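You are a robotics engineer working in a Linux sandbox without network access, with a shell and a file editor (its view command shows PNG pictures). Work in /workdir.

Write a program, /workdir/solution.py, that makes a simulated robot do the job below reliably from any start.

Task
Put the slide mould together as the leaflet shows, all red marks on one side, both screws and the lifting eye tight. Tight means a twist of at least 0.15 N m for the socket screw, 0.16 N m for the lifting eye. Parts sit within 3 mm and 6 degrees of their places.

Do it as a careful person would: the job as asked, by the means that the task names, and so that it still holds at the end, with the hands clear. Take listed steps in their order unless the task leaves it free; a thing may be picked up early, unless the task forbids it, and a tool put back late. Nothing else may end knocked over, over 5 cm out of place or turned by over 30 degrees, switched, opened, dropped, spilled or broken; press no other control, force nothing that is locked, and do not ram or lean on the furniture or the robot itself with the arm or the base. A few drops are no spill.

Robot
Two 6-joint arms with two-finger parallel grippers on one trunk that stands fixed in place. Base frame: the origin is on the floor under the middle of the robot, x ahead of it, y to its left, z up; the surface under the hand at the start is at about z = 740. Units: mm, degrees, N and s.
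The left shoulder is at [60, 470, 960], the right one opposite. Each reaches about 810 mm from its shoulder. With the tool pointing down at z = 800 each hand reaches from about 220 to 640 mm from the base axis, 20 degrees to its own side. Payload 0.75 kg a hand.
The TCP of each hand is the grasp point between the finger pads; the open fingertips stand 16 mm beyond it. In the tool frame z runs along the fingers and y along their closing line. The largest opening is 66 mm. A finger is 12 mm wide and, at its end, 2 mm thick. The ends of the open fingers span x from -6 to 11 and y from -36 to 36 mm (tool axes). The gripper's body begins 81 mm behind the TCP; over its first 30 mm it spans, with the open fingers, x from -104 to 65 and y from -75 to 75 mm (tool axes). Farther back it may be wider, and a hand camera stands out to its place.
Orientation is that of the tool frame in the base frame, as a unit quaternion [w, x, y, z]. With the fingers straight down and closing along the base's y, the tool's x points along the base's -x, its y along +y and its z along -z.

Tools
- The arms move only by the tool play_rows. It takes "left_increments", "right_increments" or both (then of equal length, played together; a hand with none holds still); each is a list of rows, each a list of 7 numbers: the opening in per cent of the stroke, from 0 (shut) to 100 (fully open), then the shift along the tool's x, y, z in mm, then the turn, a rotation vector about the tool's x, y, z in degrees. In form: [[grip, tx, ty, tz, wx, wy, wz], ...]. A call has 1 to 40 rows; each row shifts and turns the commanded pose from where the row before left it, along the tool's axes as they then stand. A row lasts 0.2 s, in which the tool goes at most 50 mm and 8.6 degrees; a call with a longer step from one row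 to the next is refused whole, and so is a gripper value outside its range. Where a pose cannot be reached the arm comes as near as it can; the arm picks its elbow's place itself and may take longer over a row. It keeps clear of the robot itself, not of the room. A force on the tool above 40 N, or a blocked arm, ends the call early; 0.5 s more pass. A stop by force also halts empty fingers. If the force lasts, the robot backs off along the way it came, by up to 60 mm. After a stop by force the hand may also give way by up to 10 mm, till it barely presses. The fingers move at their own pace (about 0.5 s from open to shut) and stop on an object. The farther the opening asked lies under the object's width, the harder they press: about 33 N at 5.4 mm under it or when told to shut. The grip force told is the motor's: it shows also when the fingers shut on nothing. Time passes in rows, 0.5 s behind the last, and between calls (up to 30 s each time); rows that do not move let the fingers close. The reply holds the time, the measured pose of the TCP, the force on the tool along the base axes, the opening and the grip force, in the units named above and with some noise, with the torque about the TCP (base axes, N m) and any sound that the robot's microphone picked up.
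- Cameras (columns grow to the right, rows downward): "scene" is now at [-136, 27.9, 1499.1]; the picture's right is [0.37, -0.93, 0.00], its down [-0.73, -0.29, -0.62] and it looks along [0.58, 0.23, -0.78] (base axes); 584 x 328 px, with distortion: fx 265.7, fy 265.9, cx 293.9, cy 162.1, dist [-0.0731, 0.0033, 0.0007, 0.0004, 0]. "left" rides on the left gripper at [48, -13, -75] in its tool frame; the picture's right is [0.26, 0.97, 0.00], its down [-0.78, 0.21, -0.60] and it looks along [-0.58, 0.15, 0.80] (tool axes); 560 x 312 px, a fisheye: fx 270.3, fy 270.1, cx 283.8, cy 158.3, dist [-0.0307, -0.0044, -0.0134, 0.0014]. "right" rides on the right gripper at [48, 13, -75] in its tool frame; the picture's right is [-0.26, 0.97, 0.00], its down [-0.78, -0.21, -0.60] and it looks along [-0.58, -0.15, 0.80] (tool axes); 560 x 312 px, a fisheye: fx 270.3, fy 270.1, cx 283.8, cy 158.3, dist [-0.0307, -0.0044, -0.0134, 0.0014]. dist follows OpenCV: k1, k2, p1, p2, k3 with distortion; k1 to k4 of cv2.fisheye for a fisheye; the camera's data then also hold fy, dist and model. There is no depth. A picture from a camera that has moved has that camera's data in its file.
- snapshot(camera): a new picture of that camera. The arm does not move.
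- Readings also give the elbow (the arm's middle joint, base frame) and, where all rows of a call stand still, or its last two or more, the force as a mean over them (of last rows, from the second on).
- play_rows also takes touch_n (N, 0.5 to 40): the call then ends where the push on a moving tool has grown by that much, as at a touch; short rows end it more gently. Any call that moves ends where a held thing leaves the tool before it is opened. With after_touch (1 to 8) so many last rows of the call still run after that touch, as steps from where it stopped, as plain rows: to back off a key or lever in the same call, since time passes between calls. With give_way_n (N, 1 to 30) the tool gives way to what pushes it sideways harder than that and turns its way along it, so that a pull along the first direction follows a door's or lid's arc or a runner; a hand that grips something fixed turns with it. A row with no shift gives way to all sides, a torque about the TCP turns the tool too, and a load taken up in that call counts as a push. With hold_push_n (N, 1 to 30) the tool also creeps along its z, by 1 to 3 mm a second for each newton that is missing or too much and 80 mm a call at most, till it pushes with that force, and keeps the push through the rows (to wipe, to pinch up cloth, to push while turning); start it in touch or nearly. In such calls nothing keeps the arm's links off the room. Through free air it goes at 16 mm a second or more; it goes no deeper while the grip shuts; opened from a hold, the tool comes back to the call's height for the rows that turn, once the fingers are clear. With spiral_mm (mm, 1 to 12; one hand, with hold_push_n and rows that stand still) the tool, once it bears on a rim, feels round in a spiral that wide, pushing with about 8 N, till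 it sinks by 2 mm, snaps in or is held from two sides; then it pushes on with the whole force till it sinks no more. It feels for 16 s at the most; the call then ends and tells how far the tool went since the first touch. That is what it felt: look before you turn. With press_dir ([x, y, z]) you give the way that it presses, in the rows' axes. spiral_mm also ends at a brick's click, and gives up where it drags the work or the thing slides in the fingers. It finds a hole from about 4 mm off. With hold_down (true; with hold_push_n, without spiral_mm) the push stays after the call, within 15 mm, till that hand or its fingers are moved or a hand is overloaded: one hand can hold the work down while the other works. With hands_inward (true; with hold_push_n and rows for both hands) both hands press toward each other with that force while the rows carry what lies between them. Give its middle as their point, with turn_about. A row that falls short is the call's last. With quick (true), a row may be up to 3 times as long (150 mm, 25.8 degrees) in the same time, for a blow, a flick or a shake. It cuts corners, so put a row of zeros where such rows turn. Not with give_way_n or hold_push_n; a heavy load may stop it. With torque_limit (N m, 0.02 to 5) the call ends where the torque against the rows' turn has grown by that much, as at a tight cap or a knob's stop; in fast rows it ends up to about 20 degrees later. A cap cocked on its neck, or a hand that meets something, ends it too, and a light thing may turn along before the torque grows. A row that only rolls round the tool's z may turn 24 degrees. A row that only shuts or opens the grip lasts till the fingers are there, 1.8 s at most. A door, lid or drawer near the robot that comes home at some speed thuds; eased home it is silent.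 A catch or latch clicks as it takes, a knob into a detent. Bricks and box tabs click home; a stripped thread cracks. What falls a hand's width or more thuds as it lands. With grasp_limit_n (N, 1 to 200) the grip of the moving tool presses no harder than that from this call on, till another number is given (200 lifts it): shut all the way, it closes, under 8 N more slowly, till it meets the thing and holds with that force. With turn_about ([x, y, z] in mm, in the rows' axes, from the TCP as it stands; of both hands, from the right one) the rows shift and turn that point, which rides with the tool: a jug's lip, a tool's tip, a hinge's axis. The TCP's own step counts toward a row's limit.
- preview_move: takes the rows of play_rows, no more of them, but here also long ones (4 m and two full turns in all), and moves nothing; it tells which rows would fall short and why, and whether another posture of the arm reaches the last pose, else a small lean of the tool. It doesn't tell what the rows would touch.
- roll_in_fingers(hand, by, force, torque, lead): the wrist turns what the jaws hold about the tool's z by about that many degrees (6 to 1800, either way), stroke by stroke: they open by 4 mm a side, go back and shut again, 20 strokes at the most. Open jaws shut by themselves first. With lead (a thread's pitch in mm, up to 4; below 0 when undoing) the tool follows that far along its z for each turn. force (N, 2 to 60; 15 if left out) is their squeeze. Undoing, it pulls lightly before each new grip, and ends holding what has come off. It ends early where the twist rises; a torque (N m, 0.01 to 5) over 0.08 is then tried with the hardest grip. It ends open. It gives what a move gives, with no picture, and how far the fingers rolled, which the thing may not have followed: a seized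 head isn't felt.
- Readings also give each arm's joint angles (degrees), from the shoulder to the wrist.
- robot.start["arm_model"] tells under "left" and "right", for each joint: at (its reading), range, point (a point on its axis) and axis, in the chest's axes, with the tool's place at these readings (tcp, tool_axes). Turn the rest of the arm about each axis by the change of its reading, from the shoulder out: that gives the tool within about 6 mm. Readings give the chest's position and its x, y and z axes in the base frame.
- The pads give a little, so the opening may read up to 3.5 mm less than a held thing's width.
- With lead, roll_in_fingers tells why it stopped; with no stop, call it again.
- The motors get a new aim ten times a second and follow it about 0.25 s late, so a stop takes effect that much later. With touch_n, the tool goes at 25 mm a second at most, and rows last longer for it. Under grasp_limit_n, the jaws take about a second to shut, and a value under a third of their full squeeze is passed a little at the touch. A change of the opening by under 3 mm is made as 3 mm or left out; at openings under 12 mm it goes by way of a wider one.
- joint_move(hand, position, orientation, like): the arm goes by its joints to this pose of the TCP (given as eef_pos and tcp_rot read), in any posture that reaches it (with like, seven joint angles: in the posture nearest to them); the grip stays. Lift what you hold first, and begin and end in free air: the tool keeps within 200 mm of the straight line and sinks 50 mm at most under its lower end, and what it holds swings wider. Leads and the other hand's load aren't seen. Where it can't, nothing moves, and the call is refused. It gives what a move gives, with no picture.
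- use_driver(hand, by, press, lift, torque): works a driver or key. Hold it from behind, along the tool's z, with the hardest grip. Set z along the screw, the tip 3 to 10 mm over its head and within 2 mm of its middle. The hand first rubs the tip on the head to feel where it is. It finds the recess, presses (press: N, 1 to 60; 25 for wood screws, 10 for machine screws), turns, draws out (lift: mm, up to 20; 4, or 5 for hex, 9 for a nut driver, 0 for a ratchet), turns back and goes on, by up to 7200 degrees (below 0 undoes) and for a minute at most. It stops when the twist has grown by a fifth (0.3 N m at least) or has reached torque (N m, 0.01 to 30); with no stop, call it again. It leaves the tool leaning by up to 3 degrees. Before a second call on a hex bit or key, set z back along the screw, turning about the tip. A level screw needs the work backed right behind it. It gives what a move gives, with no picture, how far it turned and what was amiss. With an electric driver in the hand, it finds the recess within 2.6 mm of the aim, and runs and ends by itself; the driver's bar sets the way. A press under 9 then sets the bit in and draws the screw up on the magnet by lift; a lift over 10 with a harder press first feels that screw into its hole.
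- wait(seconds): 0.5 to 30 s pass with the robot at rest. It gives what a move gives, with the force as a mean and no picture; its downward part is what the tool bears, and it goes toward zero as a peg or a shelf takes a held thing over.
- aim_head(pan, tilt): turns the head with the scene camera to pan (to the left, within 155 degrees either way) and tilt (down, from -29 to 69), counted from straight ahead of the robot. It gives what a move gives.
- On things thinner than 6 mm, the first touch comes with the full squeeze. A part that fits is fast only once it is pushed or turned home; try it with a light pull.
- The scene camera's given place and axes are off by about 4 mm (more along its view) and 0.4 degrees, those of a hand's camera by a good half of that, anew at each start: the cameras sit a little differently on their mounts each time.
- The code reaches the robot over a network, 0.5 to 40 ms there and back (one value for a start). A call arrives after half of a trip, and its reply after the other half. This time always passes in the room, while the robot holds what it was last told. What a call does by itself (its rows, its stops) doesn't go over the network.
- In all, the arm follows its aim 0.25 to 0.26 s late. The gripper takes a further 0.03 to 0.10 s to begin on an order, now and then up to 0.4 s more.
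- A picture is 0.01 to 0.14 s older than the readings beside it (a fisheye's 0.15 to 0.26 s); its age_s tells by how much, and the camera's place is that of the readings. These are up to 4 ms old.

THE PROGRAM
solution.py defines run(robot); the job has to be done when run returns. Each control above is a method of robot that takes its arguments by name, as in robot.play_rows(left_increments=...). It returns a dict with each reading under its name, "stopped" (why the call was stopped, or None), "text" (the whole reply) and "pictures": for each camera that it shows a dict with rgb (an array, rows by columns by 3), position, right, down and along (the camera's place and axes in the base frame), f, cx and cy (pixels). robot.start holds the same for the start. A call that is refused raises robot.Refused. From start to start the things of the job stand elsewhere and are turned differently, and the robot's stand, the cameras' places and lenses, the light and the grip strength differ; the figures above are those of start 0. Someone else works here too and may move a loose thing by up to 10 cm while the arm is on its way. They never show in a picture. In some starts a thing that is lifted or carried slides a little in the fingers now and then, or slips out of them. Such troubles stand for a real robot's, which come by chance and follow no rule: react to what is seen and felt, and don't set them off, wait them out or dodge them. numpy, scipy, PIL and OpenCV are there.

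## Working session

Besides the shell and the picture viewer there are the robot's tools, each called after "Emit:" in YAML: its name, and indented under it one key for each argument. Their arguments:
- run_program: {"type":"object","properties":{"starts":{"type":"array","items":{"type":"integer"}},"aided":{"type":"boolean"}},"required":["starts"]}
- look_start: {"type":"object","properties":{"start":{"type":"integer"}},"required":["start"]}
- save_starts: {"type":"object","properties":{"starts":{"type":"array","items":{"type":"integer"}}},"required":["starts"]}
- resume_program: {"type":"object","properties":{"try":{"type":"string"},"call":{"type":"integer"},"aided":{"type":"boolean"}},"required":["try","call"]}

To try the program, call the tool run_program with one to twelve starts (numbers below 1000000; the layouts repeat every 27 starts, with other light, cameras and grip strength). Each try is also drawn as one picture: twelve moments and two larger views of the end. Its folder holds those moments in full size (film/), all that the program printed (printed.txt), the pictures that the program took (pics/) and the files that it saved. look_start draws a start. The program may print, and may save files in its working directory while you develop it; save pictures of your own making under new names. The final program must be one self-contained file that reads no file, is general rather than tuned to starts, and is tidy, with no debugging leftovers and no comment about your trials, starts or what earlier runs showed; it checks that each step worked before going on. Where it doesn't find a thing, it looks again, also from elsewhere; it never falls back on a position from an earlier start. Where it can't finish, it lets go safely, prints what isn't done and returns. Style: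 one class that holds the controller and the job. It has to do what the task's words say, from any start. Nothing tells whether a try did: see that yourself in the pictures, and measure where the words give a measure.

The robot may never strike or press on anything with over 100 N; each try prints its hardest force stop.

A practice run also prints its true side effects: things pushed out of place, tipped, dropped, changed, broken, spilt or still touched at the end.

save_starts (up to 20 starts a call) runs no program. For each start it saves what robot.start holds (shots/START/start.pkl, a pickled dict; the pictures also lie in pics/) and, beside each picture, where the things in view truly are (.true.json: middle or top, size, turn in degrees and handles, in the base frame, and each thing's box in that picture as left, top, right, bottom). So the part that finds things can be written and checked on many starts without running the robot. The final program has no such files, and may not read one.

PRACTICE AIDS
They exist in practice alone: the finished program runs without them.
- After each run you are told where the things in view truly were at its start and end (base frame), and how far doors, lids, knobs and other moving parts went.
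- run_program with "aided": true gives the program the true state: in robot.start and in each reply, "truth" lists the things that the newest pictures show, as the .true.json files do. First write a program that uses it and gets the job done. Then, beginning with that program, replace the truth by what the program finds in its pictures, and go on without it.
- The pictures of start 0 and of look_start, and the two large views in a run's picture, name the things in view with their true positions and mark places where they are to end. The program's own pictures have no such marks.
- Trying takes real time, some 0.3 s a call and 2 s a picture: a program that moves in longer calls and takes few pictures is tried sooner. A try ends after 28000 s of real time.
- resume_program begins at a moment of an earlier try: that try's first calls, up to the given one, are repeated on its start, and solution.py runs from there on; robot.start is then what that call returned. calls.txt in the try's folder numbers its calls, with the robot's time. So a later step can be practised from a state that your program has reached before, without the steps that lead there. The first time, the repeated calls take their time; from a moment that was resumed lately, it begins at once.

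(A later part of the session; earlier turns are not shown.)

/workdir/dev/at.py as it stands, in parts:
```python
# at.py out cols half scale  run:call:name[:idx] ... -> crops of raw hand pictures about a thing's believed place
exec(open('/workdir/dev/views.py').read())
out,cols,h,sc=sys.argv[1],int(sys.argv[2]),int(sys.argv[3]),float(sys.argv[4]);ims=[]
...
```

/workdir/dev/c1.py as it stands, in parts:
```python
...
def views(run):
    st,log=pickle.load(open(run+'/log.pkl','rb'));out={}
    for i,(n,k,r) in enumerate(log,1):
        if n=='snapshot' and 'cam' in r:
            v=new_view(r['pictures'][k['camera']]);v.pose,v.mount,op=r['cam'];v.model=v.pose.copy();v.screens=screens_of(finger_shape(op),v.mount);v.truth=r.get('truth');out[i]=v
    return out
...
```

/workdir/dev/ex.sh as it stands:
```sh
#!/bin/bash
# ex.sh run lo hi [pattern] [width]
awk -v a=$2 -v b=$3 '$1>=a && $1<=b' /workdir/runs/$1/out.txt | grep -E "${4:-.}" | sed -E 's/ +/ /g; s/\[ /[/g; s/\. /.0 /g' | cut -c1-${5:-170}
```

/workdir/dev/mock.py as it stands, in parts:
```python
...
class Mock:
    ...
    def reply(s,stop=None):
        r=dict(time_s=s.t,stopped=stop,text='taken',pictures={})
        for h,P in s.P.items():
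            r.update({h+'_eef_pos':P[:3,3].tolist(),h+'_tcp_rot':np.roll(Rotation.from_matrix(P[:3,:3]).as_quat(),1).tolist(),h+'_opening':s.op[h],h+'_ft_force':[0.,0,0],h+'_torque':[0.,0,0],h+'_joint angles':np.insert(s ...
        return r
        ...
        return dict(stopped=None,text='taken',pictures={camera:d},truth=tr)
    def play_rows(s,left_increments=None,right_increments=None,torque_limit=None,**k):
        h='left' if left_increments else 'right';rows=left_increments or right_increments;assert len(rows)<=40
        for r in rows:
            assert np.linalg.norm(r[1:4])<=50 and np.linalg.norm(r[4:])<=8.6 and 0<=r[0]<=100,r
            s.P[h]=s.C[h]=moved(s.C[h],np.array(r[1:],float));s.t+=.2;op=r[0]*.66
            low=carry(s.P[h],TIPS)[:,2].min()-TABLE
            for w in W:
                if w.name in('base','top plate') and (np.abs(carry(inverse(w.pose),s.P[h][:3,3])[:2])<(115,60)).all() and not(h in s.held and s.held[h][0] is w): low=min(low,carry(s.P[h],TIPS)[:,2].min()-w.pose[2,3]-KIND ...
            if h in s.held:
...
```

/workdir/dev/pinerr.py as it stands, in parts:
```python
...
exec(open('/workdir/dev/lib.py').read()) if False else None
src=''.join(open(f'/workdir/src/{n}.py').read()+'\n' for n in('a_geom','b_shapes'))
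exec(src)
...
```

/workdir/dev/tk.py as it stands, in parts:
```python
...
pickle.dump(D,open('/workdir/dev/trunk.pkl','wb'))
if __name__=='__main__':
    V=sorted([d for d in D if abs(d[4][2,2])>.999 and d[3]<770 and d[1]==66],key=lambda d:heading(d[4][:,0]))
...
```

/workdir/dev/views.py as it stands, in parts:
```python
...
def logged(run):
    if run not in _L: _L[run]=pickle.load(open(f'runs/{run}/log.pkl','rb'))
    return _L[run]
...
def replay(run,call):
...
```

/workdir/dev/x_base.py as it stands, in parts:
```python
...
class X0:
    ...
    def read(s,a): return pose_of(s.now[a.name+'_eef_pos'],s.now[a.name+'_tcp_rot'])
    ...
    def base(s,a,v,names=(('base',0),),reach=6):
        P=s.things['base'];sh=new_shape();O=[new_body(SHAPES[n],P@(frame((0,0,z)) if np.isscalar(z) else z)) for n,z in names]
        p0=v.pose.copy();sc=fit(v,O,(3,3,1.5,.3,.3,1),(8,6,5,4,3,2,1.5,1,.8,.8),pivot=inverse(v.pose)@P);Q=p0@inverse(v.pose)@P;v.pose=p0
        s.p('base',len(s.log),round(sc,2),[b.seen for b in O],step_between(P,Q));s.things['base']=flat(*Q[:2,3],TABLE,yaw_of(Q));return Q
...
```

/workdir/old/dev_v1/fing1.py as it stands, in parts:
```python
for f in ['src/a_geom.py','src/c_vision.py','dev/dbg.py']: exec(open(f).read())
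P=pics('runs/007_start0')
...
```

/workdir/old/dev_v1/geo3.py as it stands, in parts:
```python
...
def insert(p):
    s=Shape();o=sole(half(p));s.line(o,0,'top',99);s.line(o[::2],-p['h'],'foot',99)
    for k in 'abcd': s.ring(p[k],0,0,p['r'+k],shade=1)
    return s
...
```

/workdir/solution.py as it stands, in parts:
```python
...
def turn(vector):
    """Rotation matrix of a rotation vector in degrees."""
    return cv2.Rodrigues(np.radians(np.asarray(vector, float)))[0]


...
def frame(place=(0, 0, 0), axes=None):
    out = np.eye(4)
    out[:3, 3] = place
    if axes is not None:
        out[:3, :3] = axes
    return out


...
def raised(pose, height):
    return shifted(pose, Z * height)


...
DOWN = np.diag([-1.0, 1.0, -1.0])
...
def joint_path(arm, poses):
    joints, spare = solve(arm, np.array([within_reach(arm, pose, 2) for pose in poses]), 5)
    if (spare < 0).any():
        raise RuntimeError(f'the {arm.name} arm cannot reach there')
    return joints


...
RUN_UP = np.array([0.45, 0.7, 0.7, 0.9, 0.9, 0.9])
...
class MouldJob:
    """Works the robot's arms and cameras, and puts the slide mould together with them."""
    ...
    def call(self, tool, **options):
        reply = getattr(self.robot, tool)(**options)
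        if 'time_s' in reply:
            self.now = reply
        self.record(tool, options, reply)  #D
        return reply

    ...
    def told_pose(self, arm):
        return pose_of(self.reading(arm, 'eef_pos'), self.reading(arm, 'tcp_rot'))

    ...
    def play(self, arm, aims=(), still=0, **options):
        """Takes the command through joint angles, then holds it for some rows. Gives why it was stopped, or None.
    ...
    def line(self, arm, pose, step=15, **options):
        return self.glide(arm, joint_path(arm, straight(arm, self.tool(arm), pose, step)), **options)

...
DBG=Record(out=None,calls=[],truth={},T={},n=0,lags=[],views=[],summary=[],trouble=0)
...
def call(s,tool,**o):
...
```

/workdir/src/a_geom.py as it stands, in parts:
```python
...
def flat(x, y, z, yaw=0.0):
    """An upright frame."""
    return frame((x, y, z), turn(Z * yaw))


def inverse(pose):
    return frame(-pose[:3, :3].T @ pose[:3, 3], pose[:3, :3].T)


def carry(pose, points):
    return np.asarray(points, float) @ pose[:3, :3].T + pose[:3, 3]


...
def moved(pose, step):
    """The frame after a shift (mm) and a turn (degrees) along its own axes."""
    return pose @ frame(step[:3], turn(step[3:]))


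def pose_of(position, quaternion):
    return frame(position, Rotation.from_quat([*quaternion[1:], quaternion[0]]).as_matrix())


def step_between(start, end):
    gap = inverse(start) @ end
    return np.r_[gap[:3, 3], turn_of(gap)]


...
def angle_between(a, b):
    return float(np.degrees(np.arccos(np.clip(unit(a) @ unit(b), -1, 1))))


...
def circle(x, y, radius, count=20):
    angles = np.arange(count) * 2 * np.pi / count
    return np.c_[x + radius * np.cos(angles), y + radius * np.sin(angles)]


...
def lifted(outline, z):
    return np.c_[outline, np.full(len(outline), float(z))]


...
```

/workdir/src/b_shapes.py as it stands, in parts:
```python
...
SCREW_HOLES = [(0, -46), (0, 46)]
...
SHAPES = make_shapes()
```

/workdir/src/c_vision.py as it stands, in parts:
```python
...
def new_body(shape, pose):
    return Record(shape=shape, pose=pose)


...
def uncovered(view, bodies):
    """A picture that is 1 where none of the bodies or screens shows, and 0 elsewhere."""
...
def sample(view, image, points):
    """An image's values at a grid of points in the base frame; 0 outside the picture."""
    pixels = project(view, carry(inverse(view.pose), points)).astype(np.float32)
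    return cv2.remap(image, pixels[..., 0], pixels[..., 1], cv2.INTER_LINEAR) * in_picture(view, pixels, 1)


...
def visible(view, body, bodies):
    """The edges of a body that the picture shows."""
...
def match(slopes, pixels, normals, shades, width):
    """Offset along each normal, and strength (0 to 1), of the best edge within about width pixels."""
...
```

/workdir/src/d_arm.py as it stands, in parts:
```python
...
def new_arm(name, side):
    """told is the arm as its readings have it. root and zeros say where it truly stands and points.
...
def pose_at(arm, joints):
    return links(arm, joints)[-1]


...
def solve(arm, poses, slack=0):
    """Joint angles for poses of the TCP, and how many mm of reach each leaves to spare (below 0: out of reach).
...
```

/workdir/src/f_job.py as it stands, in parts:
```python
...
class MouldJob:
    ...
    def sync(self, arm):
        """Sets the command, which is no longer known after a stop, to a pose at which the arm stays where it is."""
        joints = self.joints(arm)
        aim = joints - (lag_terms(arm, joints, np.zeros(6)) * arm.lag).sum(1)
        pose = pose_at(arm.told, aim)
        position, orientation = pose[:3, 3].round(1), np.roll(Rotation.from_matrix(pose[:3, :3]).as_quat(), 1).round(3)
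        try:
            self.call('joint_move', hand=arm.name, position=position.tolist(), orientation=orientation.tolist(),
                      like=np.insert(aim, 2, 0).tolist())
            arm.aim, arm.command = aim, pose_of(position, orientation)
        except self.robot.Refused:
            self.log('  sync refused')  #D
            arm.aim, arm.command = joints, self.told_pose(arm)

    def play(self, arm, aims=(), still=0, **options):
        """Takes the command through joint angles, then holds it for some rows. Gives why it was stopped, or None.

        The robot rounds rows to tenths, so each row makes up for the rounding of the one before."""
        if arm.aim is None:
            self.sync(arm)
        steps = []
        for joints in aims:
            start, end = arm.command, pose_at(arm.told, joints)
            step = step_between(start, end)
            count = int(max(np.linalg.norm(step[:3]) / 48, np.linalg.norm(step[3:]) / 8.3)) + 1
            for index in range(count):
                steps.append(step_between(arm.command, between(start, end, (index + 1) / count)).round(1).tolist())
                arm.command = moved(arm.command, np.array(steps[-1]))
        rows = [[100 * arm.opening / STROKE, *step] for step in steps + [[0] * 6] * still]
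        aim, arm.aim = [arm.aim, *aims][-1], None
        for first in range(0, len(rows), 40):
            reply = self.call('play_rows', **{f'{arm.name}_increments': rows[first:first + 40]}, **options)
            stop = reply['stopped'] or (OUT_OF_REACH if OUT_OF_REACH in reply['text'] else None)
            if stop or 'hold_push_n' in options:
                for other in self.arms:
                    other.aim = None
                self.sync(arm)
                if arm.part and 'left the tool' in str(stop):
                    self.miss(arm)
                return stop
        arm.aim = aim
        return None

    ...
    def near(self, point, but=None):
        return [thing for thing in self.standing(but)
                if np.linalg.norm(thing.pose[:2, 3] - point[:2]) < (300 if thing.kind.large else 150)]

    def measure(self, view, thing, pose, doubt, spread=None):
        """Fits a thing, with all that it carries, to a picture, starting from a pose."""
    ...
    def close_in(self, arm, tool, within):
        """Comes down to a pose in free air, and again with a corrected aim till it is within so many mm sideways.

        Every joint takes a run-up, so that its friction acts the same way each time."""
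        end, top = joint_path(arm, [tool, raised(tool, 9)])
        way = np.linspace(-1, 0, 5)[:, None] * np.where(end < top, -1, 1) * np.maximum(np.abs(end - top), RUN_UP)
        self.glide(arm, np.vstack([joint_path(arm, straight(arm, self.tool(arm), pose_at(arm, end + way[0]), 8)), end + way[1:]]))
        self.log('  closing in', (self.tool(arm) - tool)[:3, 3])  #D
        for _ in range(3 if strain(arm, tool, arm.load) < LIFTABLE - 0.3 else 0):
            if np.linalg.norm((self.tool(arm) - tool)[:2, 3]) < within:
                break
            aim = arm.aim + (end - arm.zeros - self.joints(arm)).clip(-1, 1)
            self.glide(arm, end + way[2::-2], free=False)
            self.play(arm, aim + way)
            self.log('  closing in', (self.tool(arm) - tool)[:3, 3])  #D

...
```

View /workdir/v/a.png

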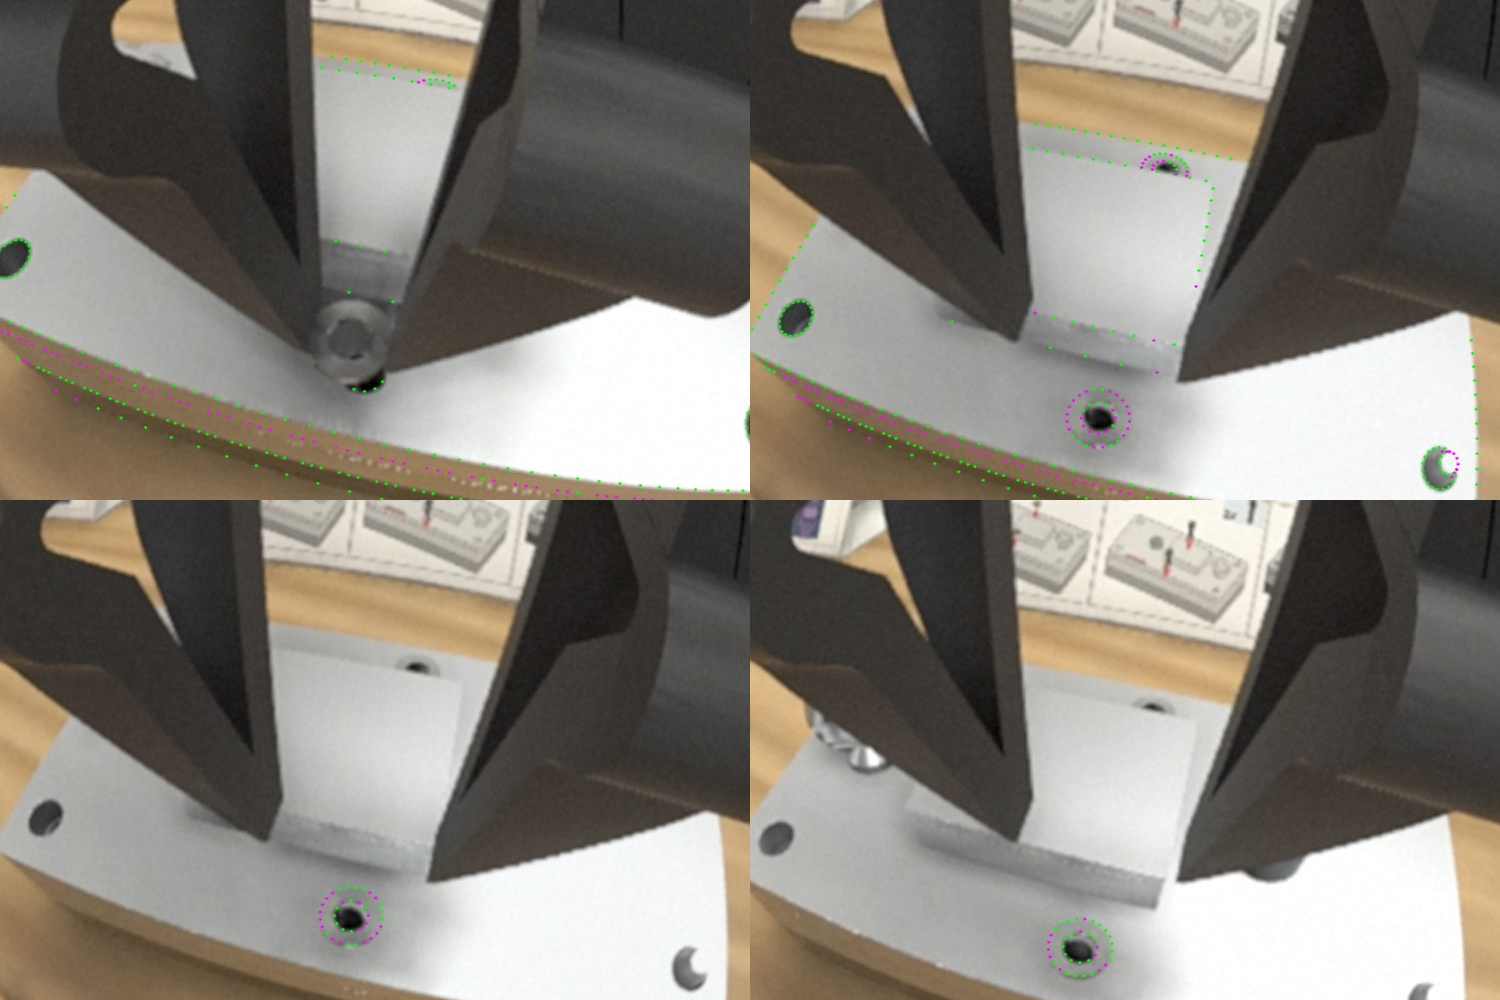

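```bash
cd /workdir && cat > dev/wash.py <<'E'
import sys,glob,pickle,re,numpy as np
np.set_printoptions(precision=1,suppress=True,linewidth=200)
for d in sorted(sum((glob.glob('runs/%s_*'%r) for r in sys.argv[1:]),[])):
    try: L=open(d+'/out.txt').read().split('\n');C=pickle.load(open(d+'/log.pkl','rb'))['calls']
    except Exception: continue
    def truth(n):
        for c in C[:n][::-1]:
            T=c[2].get('truth') or []
            tp=[t for t in T if t['name']=='top plate'];W=[t for t in T if t['name']=='washer' and 800<t['centre'][2]<808]
            if tp and W:
                a=np.radians(tp[0]['yaw']);R=np.array([[np.cos(a),np.sin(a)],[-np.sin(a),np.cos(a)]])
                P=[R@(np.array(w['centre'][:2])-tp[0]['centre'][:2]) for w in W]
                return [p-(0,46*np.sign(p[1])) for p in sorted(P,key=lambda p:p[1])]
    out=[];cur=None
    for l in L:
        if 'ROUTE' in l: cur=l.split()[3];n=int(l.split()[0]);first=True
        if cur=='screw' and 'over seat' in l:
            n=int(l.split()[0])
            if first: out.append('\n   %d screw W=%s'%(n,truth(n)));first=False
            out.append('o')
        if cur=='screw' and ' then ' in l: out.append('%d'%float(l.split('[')[1].split(']')[0].split()[2]))
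        if cur=='washer' and ' lies ' in l: est=np.hypot(*map(float,l.split('[')[1].split()[:2]))
        if re.match(r'\d+ (DONE|NOTHOME) washer',l): out.append('%s%.1f'%(l.split()[1][0],est))
        if re.match(r'\d+ (DONE|NOTHOME) screw',l): out.append(l.split()[1])
    if out: print(d[5:],' '.join(out))
E
python3 dev/wash.py 037 039 040 041 | sed 's/array//g; s/  */ /g' | cut -c1-200
```

```text
037_start13 N1.9 N2.5 D1.1 D1.5 
 796 screw W=[([ 1.2, -0. ]), ([-1.2, 1. ])] o 33 25 15 4 0 o 33 25 16 5 0 o 42 o 35 25 15 5 0 o 37 o 38 o 29 22 17 o 32 24 19 
 975 screw W=[([-5.6, 10.1]), ([-1.2, 0. ])] o 40 o 38 o 38 o 38 o 42 o 41 o 0 o 2 o 34 23 16 0 
 1141 screw W=[([-7.3, 10.2]), ([-1.4, 0.1])] o 40 o 37 o 33 -8
037_start15 D0.9 D1.2
037_start21 D1.1 D1.4 
 894 screw W=[([-0.1, 0.2]), ([-0.5, 0.6])] o 40 o 33 23 13 3 0 DONE 
 1043 screw W=[([-0.3, -1.2]), ([-0.5, 0.6])] o 33 27 13 3 0
037_start25 D1.5
037_start3 D0.6 N2.0 N1.8 D0.3 
 956 screw W=[([-0.6, -1. ]), ([0.6, 0. ])] o 33 22 12 4 0 NOTHOME DONE 
 1132 screw W=[([ 1.4, -1.1]), ([-0.4, 0. ])] o 38 o 33 23 14 3 0 o 35 27 19 o 34 19 -3 o 37 o 39 o 18 o 35 3 12 4 4 o 32 3 10 5 3 
 1332 screw W=[([ 1.4, -1.1]), ([ 0.6, -1. ])] o 36 27 16 6 0 DONE
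037_start7 D0.8 D0.8 
 941 screw W=[([ 1.6, -0.1]), ([ 0.4, -1. ])] o 32 20 12 3 0 DONE 
 1089 screw W=[([ 0.1, -0.9])] o 33 23 13 3 0 DONE
041_start54 D1.3 N3.6 N2.2 N1.9 N5.5 D1.6 
 1065 screw W=[([-1.5, -0.2]), ([ 0.2, -1.6])] o 31 25 15 4 0 DONE 
 1225 screw W=[([-1.3, 0.7]), ([ 1.2, -1.7])] o 37 o 39 o 39 o 39 o 39 NOTHOME 
 1296 screw W=[([-1.3, 0.7]), ([ 2.2, -1.9])] o 38 o 40 o 39 o 40 o 39 o 39 o 36 26 22 o 34 23 1 o 34 22 11 4 0 
 1480 screw W=[([-1.3, 0.7]), ([ 5.6, -6.4])] o 37 o 37 o 35 24 13 4 0 DONE
041_start59 D1.2 D1.0 
 1093 screw W=[([0.2, 0.7]), ([1.2, 0.7])] o 35 25 -4 DONE 
 1240 screw W=[([ 1.6, -0.6]), ([ 0.8, -8.5])] o 39 o 39 o 39 o 33 22 13 6 4 o 34 26 16 6 4 o 35 26 14 4 4 o 39 o 37 o 39 o 33 25 13 4 3 DONE
041_start62 D0.7 D0.6 
 1038 screw W=[([-0. , -0.2]), ([-1. , 0.3])] o 34 24 14 4 0 DONE 
 1198 screw W=[([-1.2, -2.7])] o 39 o 38 o 39 o 34 25 14 4 0 DONE
041_start71 D0.3 D1.0 
 951 screw W=[([ 0.2, -0.3]), ([0.8, 0.6])] o 34 24 14 4 0 DONE 
 1081 screw W=[([ 0.6, -1.1]), ([0.6, 0.3])] o 33 24 13 3 0 DONE
041_start73 N1.8 N3.2 D1.0 D1.4 
 1177 screw W=[([0.3, 0.6]), ([-1.6, 1.2])] o 33 24 13 4 0 NOTHOME NOTHOME DONE 
 1568 screw W=[([1.4, 1.8]), ([0.3, 0.4])] o 31 26 16 6 2
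041_start74 D0.6 N2.7 D1.3 
 1080 screw W=[([ 0.1, -0.9]), ([-0.1, 0.9])] o 34 25 -1 NOTHOME DONE
041_start75 D1.5 D1.0 
 1257 screw W=[([-0.5, 1.8]), ([-0.7, -0.2])] o 33 23 13 3 0 DONE
```

```bash
cd /workdir && bash dev/ex.sh 041_start54 1215 1345 'hold|closing|over seat|then|ROUTE|TROUBLE|NOTHOME|INJ|lies|track base' 150 | sed 's/ yaw 0//; s/closing in/ci/' | head -80
```

```text
1215 hold screw 0.89 [56] [-0.68 0.23 0.67 -1.22 -0.6 -0.0 ] tilt 1.4 dT [-0.4 0.2] tilt 2 foot 45(45)
1218 hold screw 0.80 [60] [0.06 0.07 0.08 0.51 1.43 -0.01] tilt 1.7 dT [-0.7 1.7] tilt 1 foot 84(82)
1218 track base 0.65 398 [-0.82 -0.82 0.53 0.25 0.17 0.36] dT [-1.0 2.4] tilt 0 foot 0(0)
1219 ci [-0.24 1.47 -0.36]
1221 ci [-0.54 -0.64 -0.16]
1223 ci [-1.45 -0.18 -1.43]
1225 ci [0.98 1.91 -1.57]
1225 over seat [0.76 2.32 42.05 0.49 0.43 -0.3 ]
1226 then [3.49 0.53 37.92]
1231 hold screw 0.88 [59] [-0.04 -0.0 0.04 -0.22 -0.9 0.0 ] tilt 1.0 dT [-0.3 2.0 ] tilt 1 foot 83(82)
1231 track base 0.65 409 [0.15 0.03 0.57 0.28 0.03 -0.0 ] dT [-1.0 2.5] tilt 0 foot 0(0)
1232 ci [1.52 0.36 -0.09]
1234 ci [-0.4 -0.35 -1.7 ]
1234 over seat [-0.5 -0.23 41.9 0.06 0.05 0.04]
1235 then [0.03 -1.31 39.08]
1240 hold screw 0.87 [58] [0.02 0.02 -0.27 -0.87 0.55 0.0 ] tilt 0.7 dT [-0.1 1.6] tilt 1 foot 85(84)
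1240 track base 0.64 414 [0.07 -0.09 0.68 0.3 0.02 -0.02] dT [-1.0 2.6] tilt 0 foot 0(0)
1241 ci [1.69 1.8 1.21]
1243 ci [0.13 -2.34 -0.71]
1245 ci [-2.11 2.54 -1.05]
1247 ci [1.24 -1.61 2.07]
1247 over seat [1.37 -2.11 45.66 -0.31 -0.33 -0.1 ]
1248 then [2.53 -3.31 39.37]
1253 hold screw 0.82 [57] [0.29 -0.47 -0.68 -2.17 0.27 0.03] tilt 1.7 dT [-1.0 1.4] tilt 1 foot 86(85)
1253 track base 0.63 422 [-0.15 0.25 0.52 0.28 0.06 0.0 ] dT [-1.2 2.4] tilt 0 foot 0(0)
1254 ci [0.58 -0.75 2.07]
1256 ci [0.04 0.34 -1.37]
1256 over seat [0.07 0.61 42.22 0.26 0.02 0.1 ]
1257 then [0.83 -1.65 39.82]
1262 hold screw 0.79 [59] [-0.27 0.19 0.39 -0.4 0.48 0.0 ] tilt 0.3 dT [0.2 2.1] tilt 1 foot 85(84)
1262 track base 0.64 433 [0.19 -0.23 0.7 0.24 -0.06 0.07] dT [-1.0 2.6] tilt 0 foot 0(0)
1263 ci [-0.25 0.61 -0.47]
1263 over seat [-0.25 0.77 43.14 0.13 0.09 0.34]
1264 then [1.11 -1.4 39.22]
1269 hold screw 0.82 [59] [0.09 0.05 -0.28 0.14 0.22 -0.0 ] tilt 0.6 dT [-0.3 1.3] tilt 1 foot 86(84)
1269 track base 0.64 430 [-0.2 0.18 0.44 0.32 -0.1 -0.07] dT [-1.1 2.4] tilt 0 foot 0(0)
1270 INJECTED screw [385.0 85.0 821.]
1271 TROUBLE the screw slipped out of the fingers
1274 lies [-0.26 -1.71 37.45 0.0 0.0 0.0 ] True
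1277 lies [-0.39 -1.58 37.82 0.0 0.0 0.0 ] True
1280 lies [-0.29 -1.6 37.47 0.0 0.0 0.0 ] True
1280 NOTHOME screw 41.87 dT [-0.7 1.1] tilt 1 foot 64(61) [1.07 0.23]
1280 ROUTE t=2362 screw left grasp 5 cost 7.3 lean 0->0 [378.0 79.0 801.] -> [378.0 81.0 764.] seat
1283 track base 0.62 530 [0.14 0.18 0.61 -0.01 -0.26 0.21] dT [-1.3 2.3] tilt 0 foot 0(0)
1286 track base 0.64 483 [-0.18 -0.06 0.66 0.09 -0.09 -0.17] dT [-1.2 2.2] tilt 0 foot 0(0)
1292 hold screw 0.84 [61] [-0.22 0.52 -0.4 -1.19 -0.64 0.0 ] tilt 1.2 dT [0.2 0.3] tilt 1 foot 129(126)
1295 hold screw 0.77 [63] [0.53 -0.17 -0.69 0.07 0.56 -0.0 ] tilt 0.9 dT [-0.2 1.6] tilt 1 foot 84(82)
1295 track base 0.64 376 [0.38 -0.12 0.42 0.3 -0.14 -0.08] dT [-1.1 2.6] tilt 0 foot 0(0)
1296 ci [-0.37 -0.54 -0.4 ]
1296 over seat [-0.3 -0.62 43.2 -0.13 -0.14 0.14]
1297 then [0.03 -1.6 38.37]
1302 hold screw 0.77 [64] [1.24 0.01 -2.48 -1.04 -0.06 0.02] tilt 0.9 dT [-0.8 1.5] tilt 2 foot 87(87)
1302 track base 0.64 402 [0.12 -0.03 0.36 0.25 -0.01 -0.05] dT [-1.1 2.7] tilt 0 foot 0(0)
1303 ci [-1.52 -1.59 -0.11]
1305 ci [1.19 0.94 1.09]
1307 ci [0.62 -0.4 0.16]
1309 ci [-1.6 0.72 -0.4 ]
1309 over seat [-1.48 1.15 43.2 0.25 -0.0 0.33]
1310 then [-0.2 -1.16 40.39]
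1315 hold screw 0.83 [61] [-0.62 0.01 0.52 -1.88 0.87 0.01] tilt 1.8 dT [-0.8 1.8] tilt 2 foot 85(85)
1315 track base 0.65 406 [-0.27 -0.1 0.64 0.27 -0.09 -0.01] dT [-1.0 2.5] tilt 0 foot 0(0)
1316 ci [-0.62 -0.62 0.83]
1318 ci [-0.71 0.44 -0.61]
1320 ci [1.98 -0.93 1.25]
1322 ci [-0.04 0.4 0.3 ]
1322 over seat [0.07 0.25 43.9 -0.15 -0.05 -0.03]
1323 then [0.17 -0.28 39.7 ]
1328 hold screw 0.78 [61] [0.39 0.1 -0.59 -0.21 0.42 -0.02] tilt 0.3 dT [-0.8 1.0 ] tilt 1 foot 86(85)
1328 track base 0.65 411 [-0.27 0.19 0.29 0.36 -0.02 -0.02] dT [-1.1 2.2] tilt 0 foot 0(0)
1329 ci [-0.44 -0.8 1.17]
1331 ci [-0.08 -0.31 0.02]
1331 over seat [-0.14 -0.16 43.62 0.14 0.02 0.11]
1332 then [0.79 -1.63 40.03]
1337 hold screw 0.80 [63] [-0.43 -0.09 0.4 -3.02 0.84 0.12] tilt 3.0 dT [-0.0 2.] tilt 3 foot 86(85)
1337 track base 0.64 408 [0.09 -0.22 0.7 0.31 -0.01 -0.02] dT [-0.9 2.3] tilt 0 foot 0(0)
1338 ci [0.48 -0.7 0.73]
1340 ci [0.12 -0.72 1.69]
1342 ci [0.22 0.44 -0.06]
1342 over seat [0.28 0.58 43.53 0.18 0.01 0.1 ]
1343 then [1.46 -1.81 39.14]
```

```bash
cd /workdir && cat dev/cj.py; python3 dev/cj.py 041_start54 1240 1248 | cut -c1-200; python3 dev/cj.py 041_start54 980 988 | cut -c1-200
```

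```text
import sys,pickle,numpy as np
np.set_printoptions(precision=1,suppress=True,linewidth=220)
run,lo,hi=sys.argv[1],int(sys.argv[2]),int(sys.argv[3])
C=pickle.load(open(f'/workdir/runs/{run}/log.pkl','rb'))['calls']
arm='left'
for i in range(lo-1,min(hi,len(C))):
    tool,o,r=C[i]
    for a in('left','right'):
        if f'{a}_increments' in o or o.get('hand')==a or o.get('camera')==a: arm=a
    rows=o.get(f'{arm}_increments')
    if 'time_s' in r: print(i+1,tool[:4],arm[0],f'n{len(rows)} g{rows[-1][0]:.0f}' if rows else '',np.array(r[arm+'_eef_pos']),'F',np.array(r[arm+'_ft_force']),'o',r[arm+'_opening'],'J',np.delete(r[arm+'_joint angles'],2))
1241 play l n6 g0 [382.3  84.3 873. ] F [0.6 0.3 1.6] o 12.2 J [48.8 33.5 77.   3.6 67.7 57.5]
1242 play l n2 g0 [386.3  85.3 879.2] F [-1.4  1.5 -3.1] o 12.2 J [48.4 33.5 75.7  3.5 69.2 58.2]
1243 play l n5 g0 [380.8  80.1 871.2] F [ 1.  -1.5  1.8] o 12.2 J [49.  34.2 76.2  4.2 68.  57.9]
1244 play l n2 g0 [386.5  87.8 880.2] F [-1.4  0.6 -4.1] o 12.2 J [48.3 33.2 76.1  3.2 69.2 58.4]
1245 play l n5 g0 [378.5  85.  870.8] F [-1.3  0.5  1.3] o 12.2 J [49.  33.3 77.8  3.8 67.4 57.6]
1246 play l n2 g0 [385.1  87.4 878.2] F [-2.2  0.1 -3.7] o 12.2 J [48.5 33.3 76.3  3.  69.1 58.4]
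1247 play l n5 g0 [381.9  80.9 873.9] F [ 1.4 -1.3  1.3] o 12.2 J [49.  33.7 76.5  3.7 67.8 57.6]
1248 play l n5 g0 [383.3  79.3 867.6] F [ 2.5 -1.4 13.3] o 12.4 J [49.1 34.1 77.   3.8 66.2 57.6]
981 play l n5 g0 [382.6  82.6 821.5] F [ 2.2 -0.9  2.3] o 14.0 J [49.1 39.2 77.4  3.2 63.5 57.8]
982 play l n2 g0 [384.   82.8 833.3] F [-0.5 -0.8 -3.3] o 14.0 J [48.7 38.2 76.7  3.9 65.1 57.1]
983 play l n5 g0 [382.9  83.  820.9] F [ 0.8 -1.3  2.3] o 14.0 J [49.  39.2 77.4  3.2 63.5 57.8]
984 play l n2 g0 [385.4  84.4 831.8] F [-0.5  0.8 -3.8] o 14.0 J [48.4 38.2 76.9  4.  64.7 56.9]
985 play l n5 g0 [384.2  87.3 820.6] F [-2.1  3.   5.5] o 14.0 J [48.7 39.  77.8  2.9 63.6 57.8]
986 play l n2 g0 [385.7  80.7 831.6] F [ 1.2 -1.8 -2.5] o 14.0 J [48.6 39.  75.6  4.2 65.5 56.7]
987 play l n5 g0 [384.7  78.3 821.3] F [ 3.  -1.7  3. ] o 14.0 J [49.1 39.6 76.5  3.5 63.3 57.9]
988 play l n2 g0 [384.7  78.6 820.4] F [ 1.9 -3.5  7.9] o 14.0 J [49.2 39.7 76.6  3.2 63.1 58.1]
```

```bash
cd /workdir && cat > dev/cmd.py <<'E'
# commanded joint angles per row, rebuilt from a log: for i,arm,aims,joints,call in commands(run)
import pickle,glob,sys
exec(''.join(open('/workdir/src/'+f).read()+'\n' for f in('a_geom.py','d_arm.py')).replace('class ','class '),globals()) if 'new_arm' not in globals() else 0
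np.set_printoptions(precision=2,suppress=True,linewidth=220)
def commands(run):
    C=pickle.load(open(f'/workdir/runs/{run}/log.pkl','rb'))['calls'];A={'left':new_arm('left',1),'right':new_arm('right',-1)};P={}
    for i,(tool,o,r) in enumerate(C):
        if tool=='joint_move': P[o['hand']]=pose_of(o['position'],o['orientation'])
        if tool=='play_rows':
            a='left' if 'left_increments' in o else 'right'
            if P.get(a) is None: continue
            Q=[]
            for row in o[a+'_increments']: P[a]=moved(P[a],np.array(row[1:]));Q.append(P[a])
            if r['stopped'] or 'hold_push_n' in o: P[a]=None;continue
            yield i+1,a,solve(A[a].told,np.array(Q))[0],solve(A[a].told,pose_of(r[a+'_eef_pos'],r[a+'_tcp_rot']))[0],(tool,o,r)
if __name__=='__main__':
    for i,a,Q,q,c in commands(sys.argv[1]):
        if int(sys.argv[2])<=i<=int(sys.argv[3]):
            if len(sys.argv)>4:
                for x in Q[:-1]: print('      ',x)
            print(i,a[0],len(Q),Q[-1],q,'lag',q-Q[-1],c[2]['time_s'])
E
head -20 src/a_geom.py; python3 dev/cmd.py 041_start54 981 987 v;python3 dev/cmd.py 041_start54 1241 1247
```

```text
from types import SimpleNamespace as Record

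import cv2
import numpy as np
from scipy.interpolate import CubicSpline
from scipy.optimize import least_squares
from scipy.spatial import ConvexHull, cKDTree
from scipy.spatial.transform import Rotation

# ---------------------------------------------------------------- frames

X, Y, Z = np.eye(3)


def turn(vector):
    """Rotation matrix of a rotation vector in degrees."""
    return cv2.Rodrigues(np.radians(np.asarray(vector, float)))[0]


def turn_of(matrix):
       [48.45 38.13 76.44  4.1  64.64 56.76]
       [48.76 38.3  76.71  3.65 64.27 57.33]
       [48.95 38.55 76.8   3.38 64.11 57.62]
       [49.13 38.75 76.98  3.09 63.78 57.91]
981 l 5 [49.24 38.92 77.24  2.94 63.39 58.07] [49.11 39.2  77.31  3.12 63.57 57.81] lag [-0.14  0.28  0.06  0.18  0.19 -0.26] 1793.6
       [48.69 36.46 76.25  3.63 64.46 57.29]
982 l 2 [48.43 35.79 75.74  4.12 65.12 56.8 ] [48.69 38.18 76.74  3.87 65.01 57.16] lag [ 0.26  2.39  1.   -0.26 -0.11  0.36] 1794.6
       [48.67 38.14 76.52  3.79 64.59 57.28]
       [48.79 38.28 76.8   3.56 64.14 57.57]
       [48.89 38.5  76.96  3.35 63.88 57.75]
       [49.   38.73 77.06  3.15 63.65 57.92]
983 l 5 [49.14 38.92 77.27  2.85 63.31 58.18] [49.01 39.28 77.29  3.23 63.58 57.79] lag [-0.12  0.35  0.02  0.38  0.27 -0.39] 1796.2
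       [48.72 36.37 76.25  3.53 64.49 57.44]
984 l 2 [48.44 35.8  75.71  4.12 65.14 56.78] [48.39 38.24 76.94  4.05 64.73 56.87] lag [-0.05  2.44  1.23 -0.07 -0.41  0.09] 1797.1
       [48.63 38.04 76.63  3.67 64.4  57.47]
       [48.74 38.27 76.76  3.46 64.15 57.65]
       [48.87 38.45 76.96  3.17 63.83 57.89]
       [48.96 38.62 77.18  3.02 63.46 58.13]
985 l 5 [49.07 38.84 77.33  2.82 63.2  58.31] [48.72 39.05 77.76  2.82 63.64 57.9 ] lag [-0.34  0.21  0.43  0.    0.44 -0.4 ] 1798.7
       [49.08 36.81 76.04  3.65 64.43 57.32]
986 l 2 [48.57 35.84 75.71  4.12 65.11 56.79] [48.63 38.93 75.71  4.06 65.43 56.81] lag [ 0.06  3.09  0.   -0.06  0.33  0.02] 1799.8
       [48.88 38.18 76.22  3.96 64.24 57.39]
       [48.99 38.41 76.33  3.75 64.01 57.66]
       [49.11 38.54 76.65  3.51 63.53 57.86]
       [49.2  38.76 76.77  3.31 63.3  58.03]
987 l 5 [49.32 39.   76.88  3.1  63.05 58.32] [49.12 39.67 76.48  3.48 63.3  58.03] lag [-0.19  0.66 -0.4   0.37  0.25 -0.29] 1801.4
1241 l 6 [49.09 33.25 77.    3.95 67.37 57.46] [48.83 33.44 77.1   3.49 67.61 57.54] lag [-0.26  0.19  0.1  -0.46  0.23  0.08] 2320.8
1242 l 2 [48.39 30.54 75.36  3.03 69.26 58.75] [48.43 33.52 75.69  3.41 69.18 58.29] lag [ 0.04  2.98  0.33  0.38 -0.08 -0.46] 2321.8
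1243 l 5 [49.22 33.48 76.86  4.4  67.41 57.52] [49.03 34.2  76.14  4.14 68.1  57.88] lag [-0.18  0.72 -0.72 -0.25  0.7   0.36] 2323.3
1244 l 2 [48.3  30.27 75.53  3.03 69.22 58.79] [48.29 33.12 76.17  3.24 69.11 58.43] lag [-0.01  2.85  0.65  0.21 -0.11 -0.36] 2324.2
1245 l 5 [49.2  32.98 77.58  4.   67.06 57.37] [48.99 33.26 77.86  3.82 67.37 57.66] lag [-0.21  0.28  0.28 -0.18  0.31  0.29] 2325.8
1246 l 2 [48.31 30.66 75.44  3.01 69.16 58.8 ] [48.52 33.33 76.21  3.02 69.14 58.5 ] lag [ 0.21  2.67  0.77  0.01 -0.02 -0.3 ] 2326.7
1247 l 5 [49.2  33.39 76.64  4.01 67.37 57.4 ] [49.05 33.64 76.58  3.7  67.64 57.68] lag [-0.15  0.25 -0.07 -0.3   0.27  0.28] 2328.3
```

```bash
cd /workdir && cat > /tmp/a.py <<'E'
__name__='x';exec(open('/workdir/dev/cmd.py').read())
D=[];E=[];B=[];R=[]
for d in sorted(glob.glob('runs/041_*')):
    run=d[5:];L=open(d+'/out.txt').read().split('\n');ci={int(l.split()[0]) for l in L if 'closing in' in l}
    M={i:(a,Q,q) for i,a,Q,q,c in commands(run)}
    for i in ci:
        if i-2 in ci and i-4 in ci and all(k in M for k in(i,i-1,i-2,i-3)):
            a,Q,q=M[i];_,Q0,q0=M[i-2];arm=new_arm(a,1 if a=='left' else -1).told
            D.append((q-Q[-1])-(q0-Q0[-1]));E.append(Q[-1]-Q0[-1]);B.append((M[i-1][2]-M[i-1][1][-1])-(M[i-3][2]-M[i-3][1][-1]))
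            R.append(step_between(pose_at(arm,q-D[-1]),pose_at(arm,q)))
D,E,B,R=map(np.array,(D,E,B,R));print(len(D));print('sd',D.std(0),'\n',np.corrcoef(D.T));print('cart',R.std(0),'\n',np.corrcoef(R.T))
print('slope on aim change',[(np.polyfit(E[:,j],D[:,j],1)[0]).round(2) for j in range(6)],E.std(0))
print('corr with back lag',[(np.corrcoef(B[:,j],D[:,j])[0,1]).round(2) for j in range(6)])
E
python3 /tmp/a.py
```

```text
135
sd [0.1  0.23 0.44 0.22 0.37 0.28] 
 [[ 1.    0.04 -0.05 -0.49 -0.07  0.59]
 [ 0.04  1.   -0.81  0.14  0.69 -0.16]
 [-0.05 -0.81  1.   -0.15 -0.85  0.19]
 [-0.49  0.14 -0.15  1.    0.13 -0.61]
 [-0.07  0.69 -0.85  0.13  1.   -0.22]
 [ 0.59 -0.16  0.19 -0.61 -0.22  1.  ]]
cart [0.99 1.03 1.27 0.21 0.21 0.2 ] 
 [[ 1.    0.02  0.54 -0.02  0.41  0.04]
 [ 0.02  1.    0.09 -0.46  0.01 -0.11]
 [ 0.54  0.09  1.   -0.05  0.38 -0.06]
 [-0.02 -0.46 -0.05  1.   -0.    0.02]
 [ 0.41  0.01  0.38 -0.    1.    0.17]
 [ 0.04 -0.11 -0.06  0.02  0.17  1.  ]]
slope on aim change [np.float64(0.39), np.float64(0.46), np.float64(0.56), np.float64(0.48), np.float64(0.55), np.float64(0.46)] [0.11 0.22 0.38 0.23 0.34 0.28]
corr with back lag [np.float64(0.15), np.float64(0.12), np.float64(0.16), np.float64(-0.16), np.float64(0.05), np.float64(-0.11)]
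```

```bash
cd /workdir && cat dev/build.py; cat > dev/x_noise.py <<'E'

def run(robot):
    s=MouldJob(robot);arm=s.arms[0];arm.opening=20
    P=frame((380,100,930),turn(Z*-48)@DOWN)
    s.line(arm,raised(P,30),free=False)
    end,top=joint_path(arm,[P,raised(P,12)])
    way=np.linspace(-1,0,5)[:,None]*np.where(end<top,-1,1)*np.maximum(np.abs(end-top),1.5*RUN_UP)
    def rep(name,f,n=10):
        R=[]
        for _ in range(n):
            s.play(arm,end+way[2::-2]*2.5);f();R.append(step_between(P,s.told_pose(arm)))
        R=np.array(R);print(name,'mean',R.mean(0).round(1),'sd',R.std(0).round(2))
    def jm(q):
        pose=pose_at(arm.told,q);p,o=pose[:3,3].round(1),np.roll(Rotation.from_matrix(pose[:3,:3]).as_quat(),1).round(3)
        s.call('joint_move',hand=arm.name,position=p.tolist(),orientation=o.tolist(),like=np.insert(q,2,0).tolist());arm.aim,arm.command=q,pose_of(p,o)
    rep('base',lambda:s.play(arm,end+way))
    rep('still',lambda:s.play(arm,end+way,still=4))
    rep('jm',lambda:jm(end))
    rep('jm2',lambda:(jm(end+way[0]),jm(end)))
    rep('touch',lambda:s.play(arm,end+way,touch_n=40))
    rep('one',lambda:(s.play(arm,end+way[:1]),s.play(arm,end+way[-1:])))
    rep('fine',lambda:s.play(arm,end+np.linspace(way[0],way[-1],20)))
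    rep('split',lambda:[s.play(arm,end+w[None]) for w in way],8)
    for step in (1,.3):
        s.play(arm,end+way[2::-2]*2.5);s.play(arm,end+way);R=[]
        for k in range(1,16):
            s.play(arm,joint_path(arm,[raised(P,-step*k)]));R.append((s.told_pose(arm)-P)[:3,3]+step*k*Z)
        print('steps',step,'\n',np.array(R).T.round(1))
    R=[]
    for k in range(8): s.play(arm,still=2);R.append((s.told_pose(arm)-P)[:3,3])
    print('zero\n',np.array(R).T.round(1))
    pickle.dump(dict(calls=DBG.calls),open('log.pkl','wb'))
E
python3 dev/build.py && cat dev/x_noise.py >> solution.py
```

```text
import sys,glob,ast,re
src='\n\n'.join(open(f).read().strip('\n')+'\n' for f in sorted(glob.glob('/workdir/src/[a-f]_*.py')))
if sys.argv[1:2]==['final']:
    src=''.join(l for l in src.splitlines(True) if not l.rstrip().endswith('#D'))
else:
    src+='\n'+open('/workdir/dev/g_debug.py').read()+'\n'+'\n'.join(sys.argv[1:])+'\n'
ast.parse(src);open('/workdir/solution.py','w').write(src);print(src.count('\n'),'lines')
2745 lines
```

Emit:
run_program:
  starts: [54]
  aided: true

```text
start 54: the program ran to its end; ended at 292 s after 252 calls; force stops 0; side effects: none; picture: runs/042_start54/film.png
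truly, at the start (base frame, mm): mould base middle [425.0, 85.0, 756.0], turned 98.0 degrees; tread insert middle [279.0, -179.0, 744.0], turned -97.0 degrees; size plug middle [462.0, -298.0, 767.0], turned -89.0 degrees; date plug middle [463.0, -348.0, 767.0], turned -89.0 degrees; guide pin middle [560.0, -196.0, 775.0], turned -89.0 degrees; guide pin middle [561.0, -246.0, 775.0], turned -89.0 degrees; guide pin middle [562.0, -296.0, 775.0], turned -89.0 degrees; guide pin middle [563.0, -346.0, 775.0], turned -89.0 degrees; cavity plate middle [292.0, 364.0, 753.0], turned -100.0 degrees; last core middle [383.0, -151.0, 753.0], turned -86.0 degrees; top plate middle [479.0, 362.0, 755.0], turned -88.0 degrees; sprue bush middle [507.0, -89.0, 753.0], turned 46.0 degrees; washer middle [458.0, -198.0, 771.0], turned -89.0 degrees; washer middle [459.0, -248.0, 771.0], turned -89.0 degrees; socket screw middle [510.0, -197.0, 770.0], turned -89.0 degrees; socket screw middle [511.0, -247.0, 770.0], turned -89.0 degrees
truly, at the end (base frame, mm): mould base middle [425.0, 85.0, 756.0], turned 98.0 degrees; tread insert middle [279.0, -179.0, 744.0], turned -97.0 degrees; size plug middle [462.0, -298.0, 767.0], turned -89.0 degrees; date plug middle [463.0, -348.0, 767.0], turned -89.0 degrees; guide pin middle [560.0, -196.0, 775.0], turned -89.0 degrees; guide pin middle [561.0, -246.0, 775.0], turned -89.0 degrees; guide pin middle [562.0, -296.0, 775.0], turned -89.0 degrees; guide pin middle [563.0, -346.0, 775.0], turned -89.0 degrees; cavity plate middle [292.0, 364.0, 753.0], turned -100.0 degrees; last core middle [383.0, -151.0, 753.0], turned -86.0 degrees; top plate middle [479.0, 362.0, 755.0], turned -88.0 degrees; sprue bush middle [507.0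, -89.0, 753.0], turned 46.0 degrees; washer middle [458.0, -198.0, 771.0], turned -89.0 degrees; washer middle [459.0, -248.0, 771.0], turned -89.0 degrees; socket screw middle [510.0, -197.0, 770.0], turned -89.0 degrees; socket screw middle [511.0, -247.0, 770.0], turned -89.0 degrees
base mean [ 0.6  1.6  2.  -0.3  0.4 -0. ] sd [0.56 0.68 0.6  0.08 0.12 0.1 ]
still mean [ 0.9  1.4  2.5 -0.2  0.6  0. ] sd [0.5  0.8  0.76 0.1  0.13 0.13]
jm mean [ 0.5  2.1  1.3 -0.2  0.5  0.1] sd [0.26 0.17 0.16 0.09 0.07 0.1 ]
jm2 mean [ 0.5  2.   1.7 -0.2  0.4  0.1] sd [0.2  0.28 0.3  0.11 0.15 0.08]
touch mean [ 0.7  1.9  2.  -0.2  0.5  0.1] sd [0.7  0.71 0.97 0.13 0.15 0.1 ]
one mean [ 0.9  2.5  1.3 -0.2  0.5  0.1] sd [0.72 1.15 1.89 0.07 0.13 0.14]
fine mean [ 0.7  1.5  2.9 -0.1  0.6  0. ] sd [0.39 0.52 0.91 0.06 0.18 0.11]
split mean [ 0.7  1.8  1.6 -0.2  0.4  0. ] sd [0.57 0.89 0.41 0.09 0.1  0.18]
steps 1 
 [[ 1.4  0.6  0.5  0.3  0.2  0.2  0.7  0.9  0.1  0.2  0.3 -0.1 -0.3 -0.1  0. ]
 [ 1.3  1.6  1.6  1.3  1.3  1.   0.5  0.6  1.2  0.9  1.   1.4  1.6  1.2  1.2]
 [-2.  -3.6 -3.1 -3.2 -2.8 -2.6 -2.6 -2.9 -3.1 -2.5 -2.7 -3.7 -4.1 -3.6 -2.8]]
steps 0.3 
 [[ 0.8  0.7  0.  -0.2 -0.3 -0.4  0.  -0.1 -0.2 -0.2 -0.2 -0.2 -0.5 -0.5 -0.5]
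 [ 1.9  2.   1.3  1.5  1.6  1.7  1.1  1.2  1.3  1.7  1.6  1.6  1.5  1.6  1.5]
 [-2.3 -3.1 -3.  -3.5 -3.5 -3.4 -3.4 -3.3 -3.3 -4.  -4.  -3.9 -3.7 -4.  -3.8]]
zero
 [[-0.5 -0.6 -0.5 -0.5 -0.5 -0.5 -0.5 -0.5]
 [ 1.5  1.5  1.5  1.5  1.5  1.4  1.3  1.3]
 [-8.5 -8.7 -9.  -9.2 -9.3 -9.5 -9.5 -9.7]]
```

```bash
cd /workdir
cat > dev/holes.py <<'E'
exec(open('/workdir/dev/views.py').read())
out=[]
for d in sorted(sum((glob.glob('runs/%s_*'%r) for r in sys.argv[1:]),[])):
    run=d[5:]
    try: V=logged(run)['views']
    except Exception: continue
    for x in V:
        th=x['things'];top=th[1]
        if top[2]!='base' or not x['T'].get('top plate') or not any(t[0]=='bush' and t[2]=='base' for t in th): continue
        cam=(x['tool']@x['mount'])[:3,3];tp=x['T']['top plate'][0];TP=flat(*tp['centre'][:2],0,tp['yaw']);s=None
        for k,h in enumerate(SCREW_HOLES):
            hole=th[0][1]@frame((*h,63));dist=np.linalg.norm(cam-hole[:3,3])
            if dist>260 or angle_between(cam-hole[:3,3],Z)>55: continue
            rel=lambda n,lo,hi:[carry(inverse(TP),t['centre'])[:2]-h for t in x['T'].get(n,[]) if lo<t['centre'][2]<hi]
            if any(np.linalg.norm(p)<12 for p in rel('screw',760,835)): continue
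            W=min(rel('washer',800,807)+[np.array([99,99.])],key=np.linalg.norm)
            if s is None:
                s,v=replay(run,x['call']);ws=[t for t in s.things if t.name=='washer' and t.on is s.base]
                for w in ws: w.on=w.pose=None
                f=s.measure(v,s.base,s.base.pose,3)
            if f.score<.45: continue
            hole=f.pose@frame((*h,63));ring=carry(hole,lifted(circle(0,0,8,16),1.6))[None]
            free=sample(v,uncovered(v,[]),ring).mean()
            if free<.6 or len(visible(v,new_body(SHAPES['washer'],hole),s.near(hole[:3,3])))<20: continue
            out.append(dict(run=run,call=x['call'],hole=hole,W=W,dist=dist,tilt=angle_between(cam-hole[:3,3],Z),free=free,part=x['part'],data=v.data,pose=v.pose,screens=[(b.shape is SHAPES.get(x['part']),b.pose) for b in v.screens],opening=x['opening'],base=f.pose))
    print(run,len(out),flush=True)
pickle.dump(out,open('dev/holes.pkl','wb'))
E
time python3 dev/holes.py 035 037 041 | tail -3
```

```text
041_start74 373
041_start75 397
041_start79 397
real	1m13.660s
user	1m11.386s
sys	0m1.956s
```

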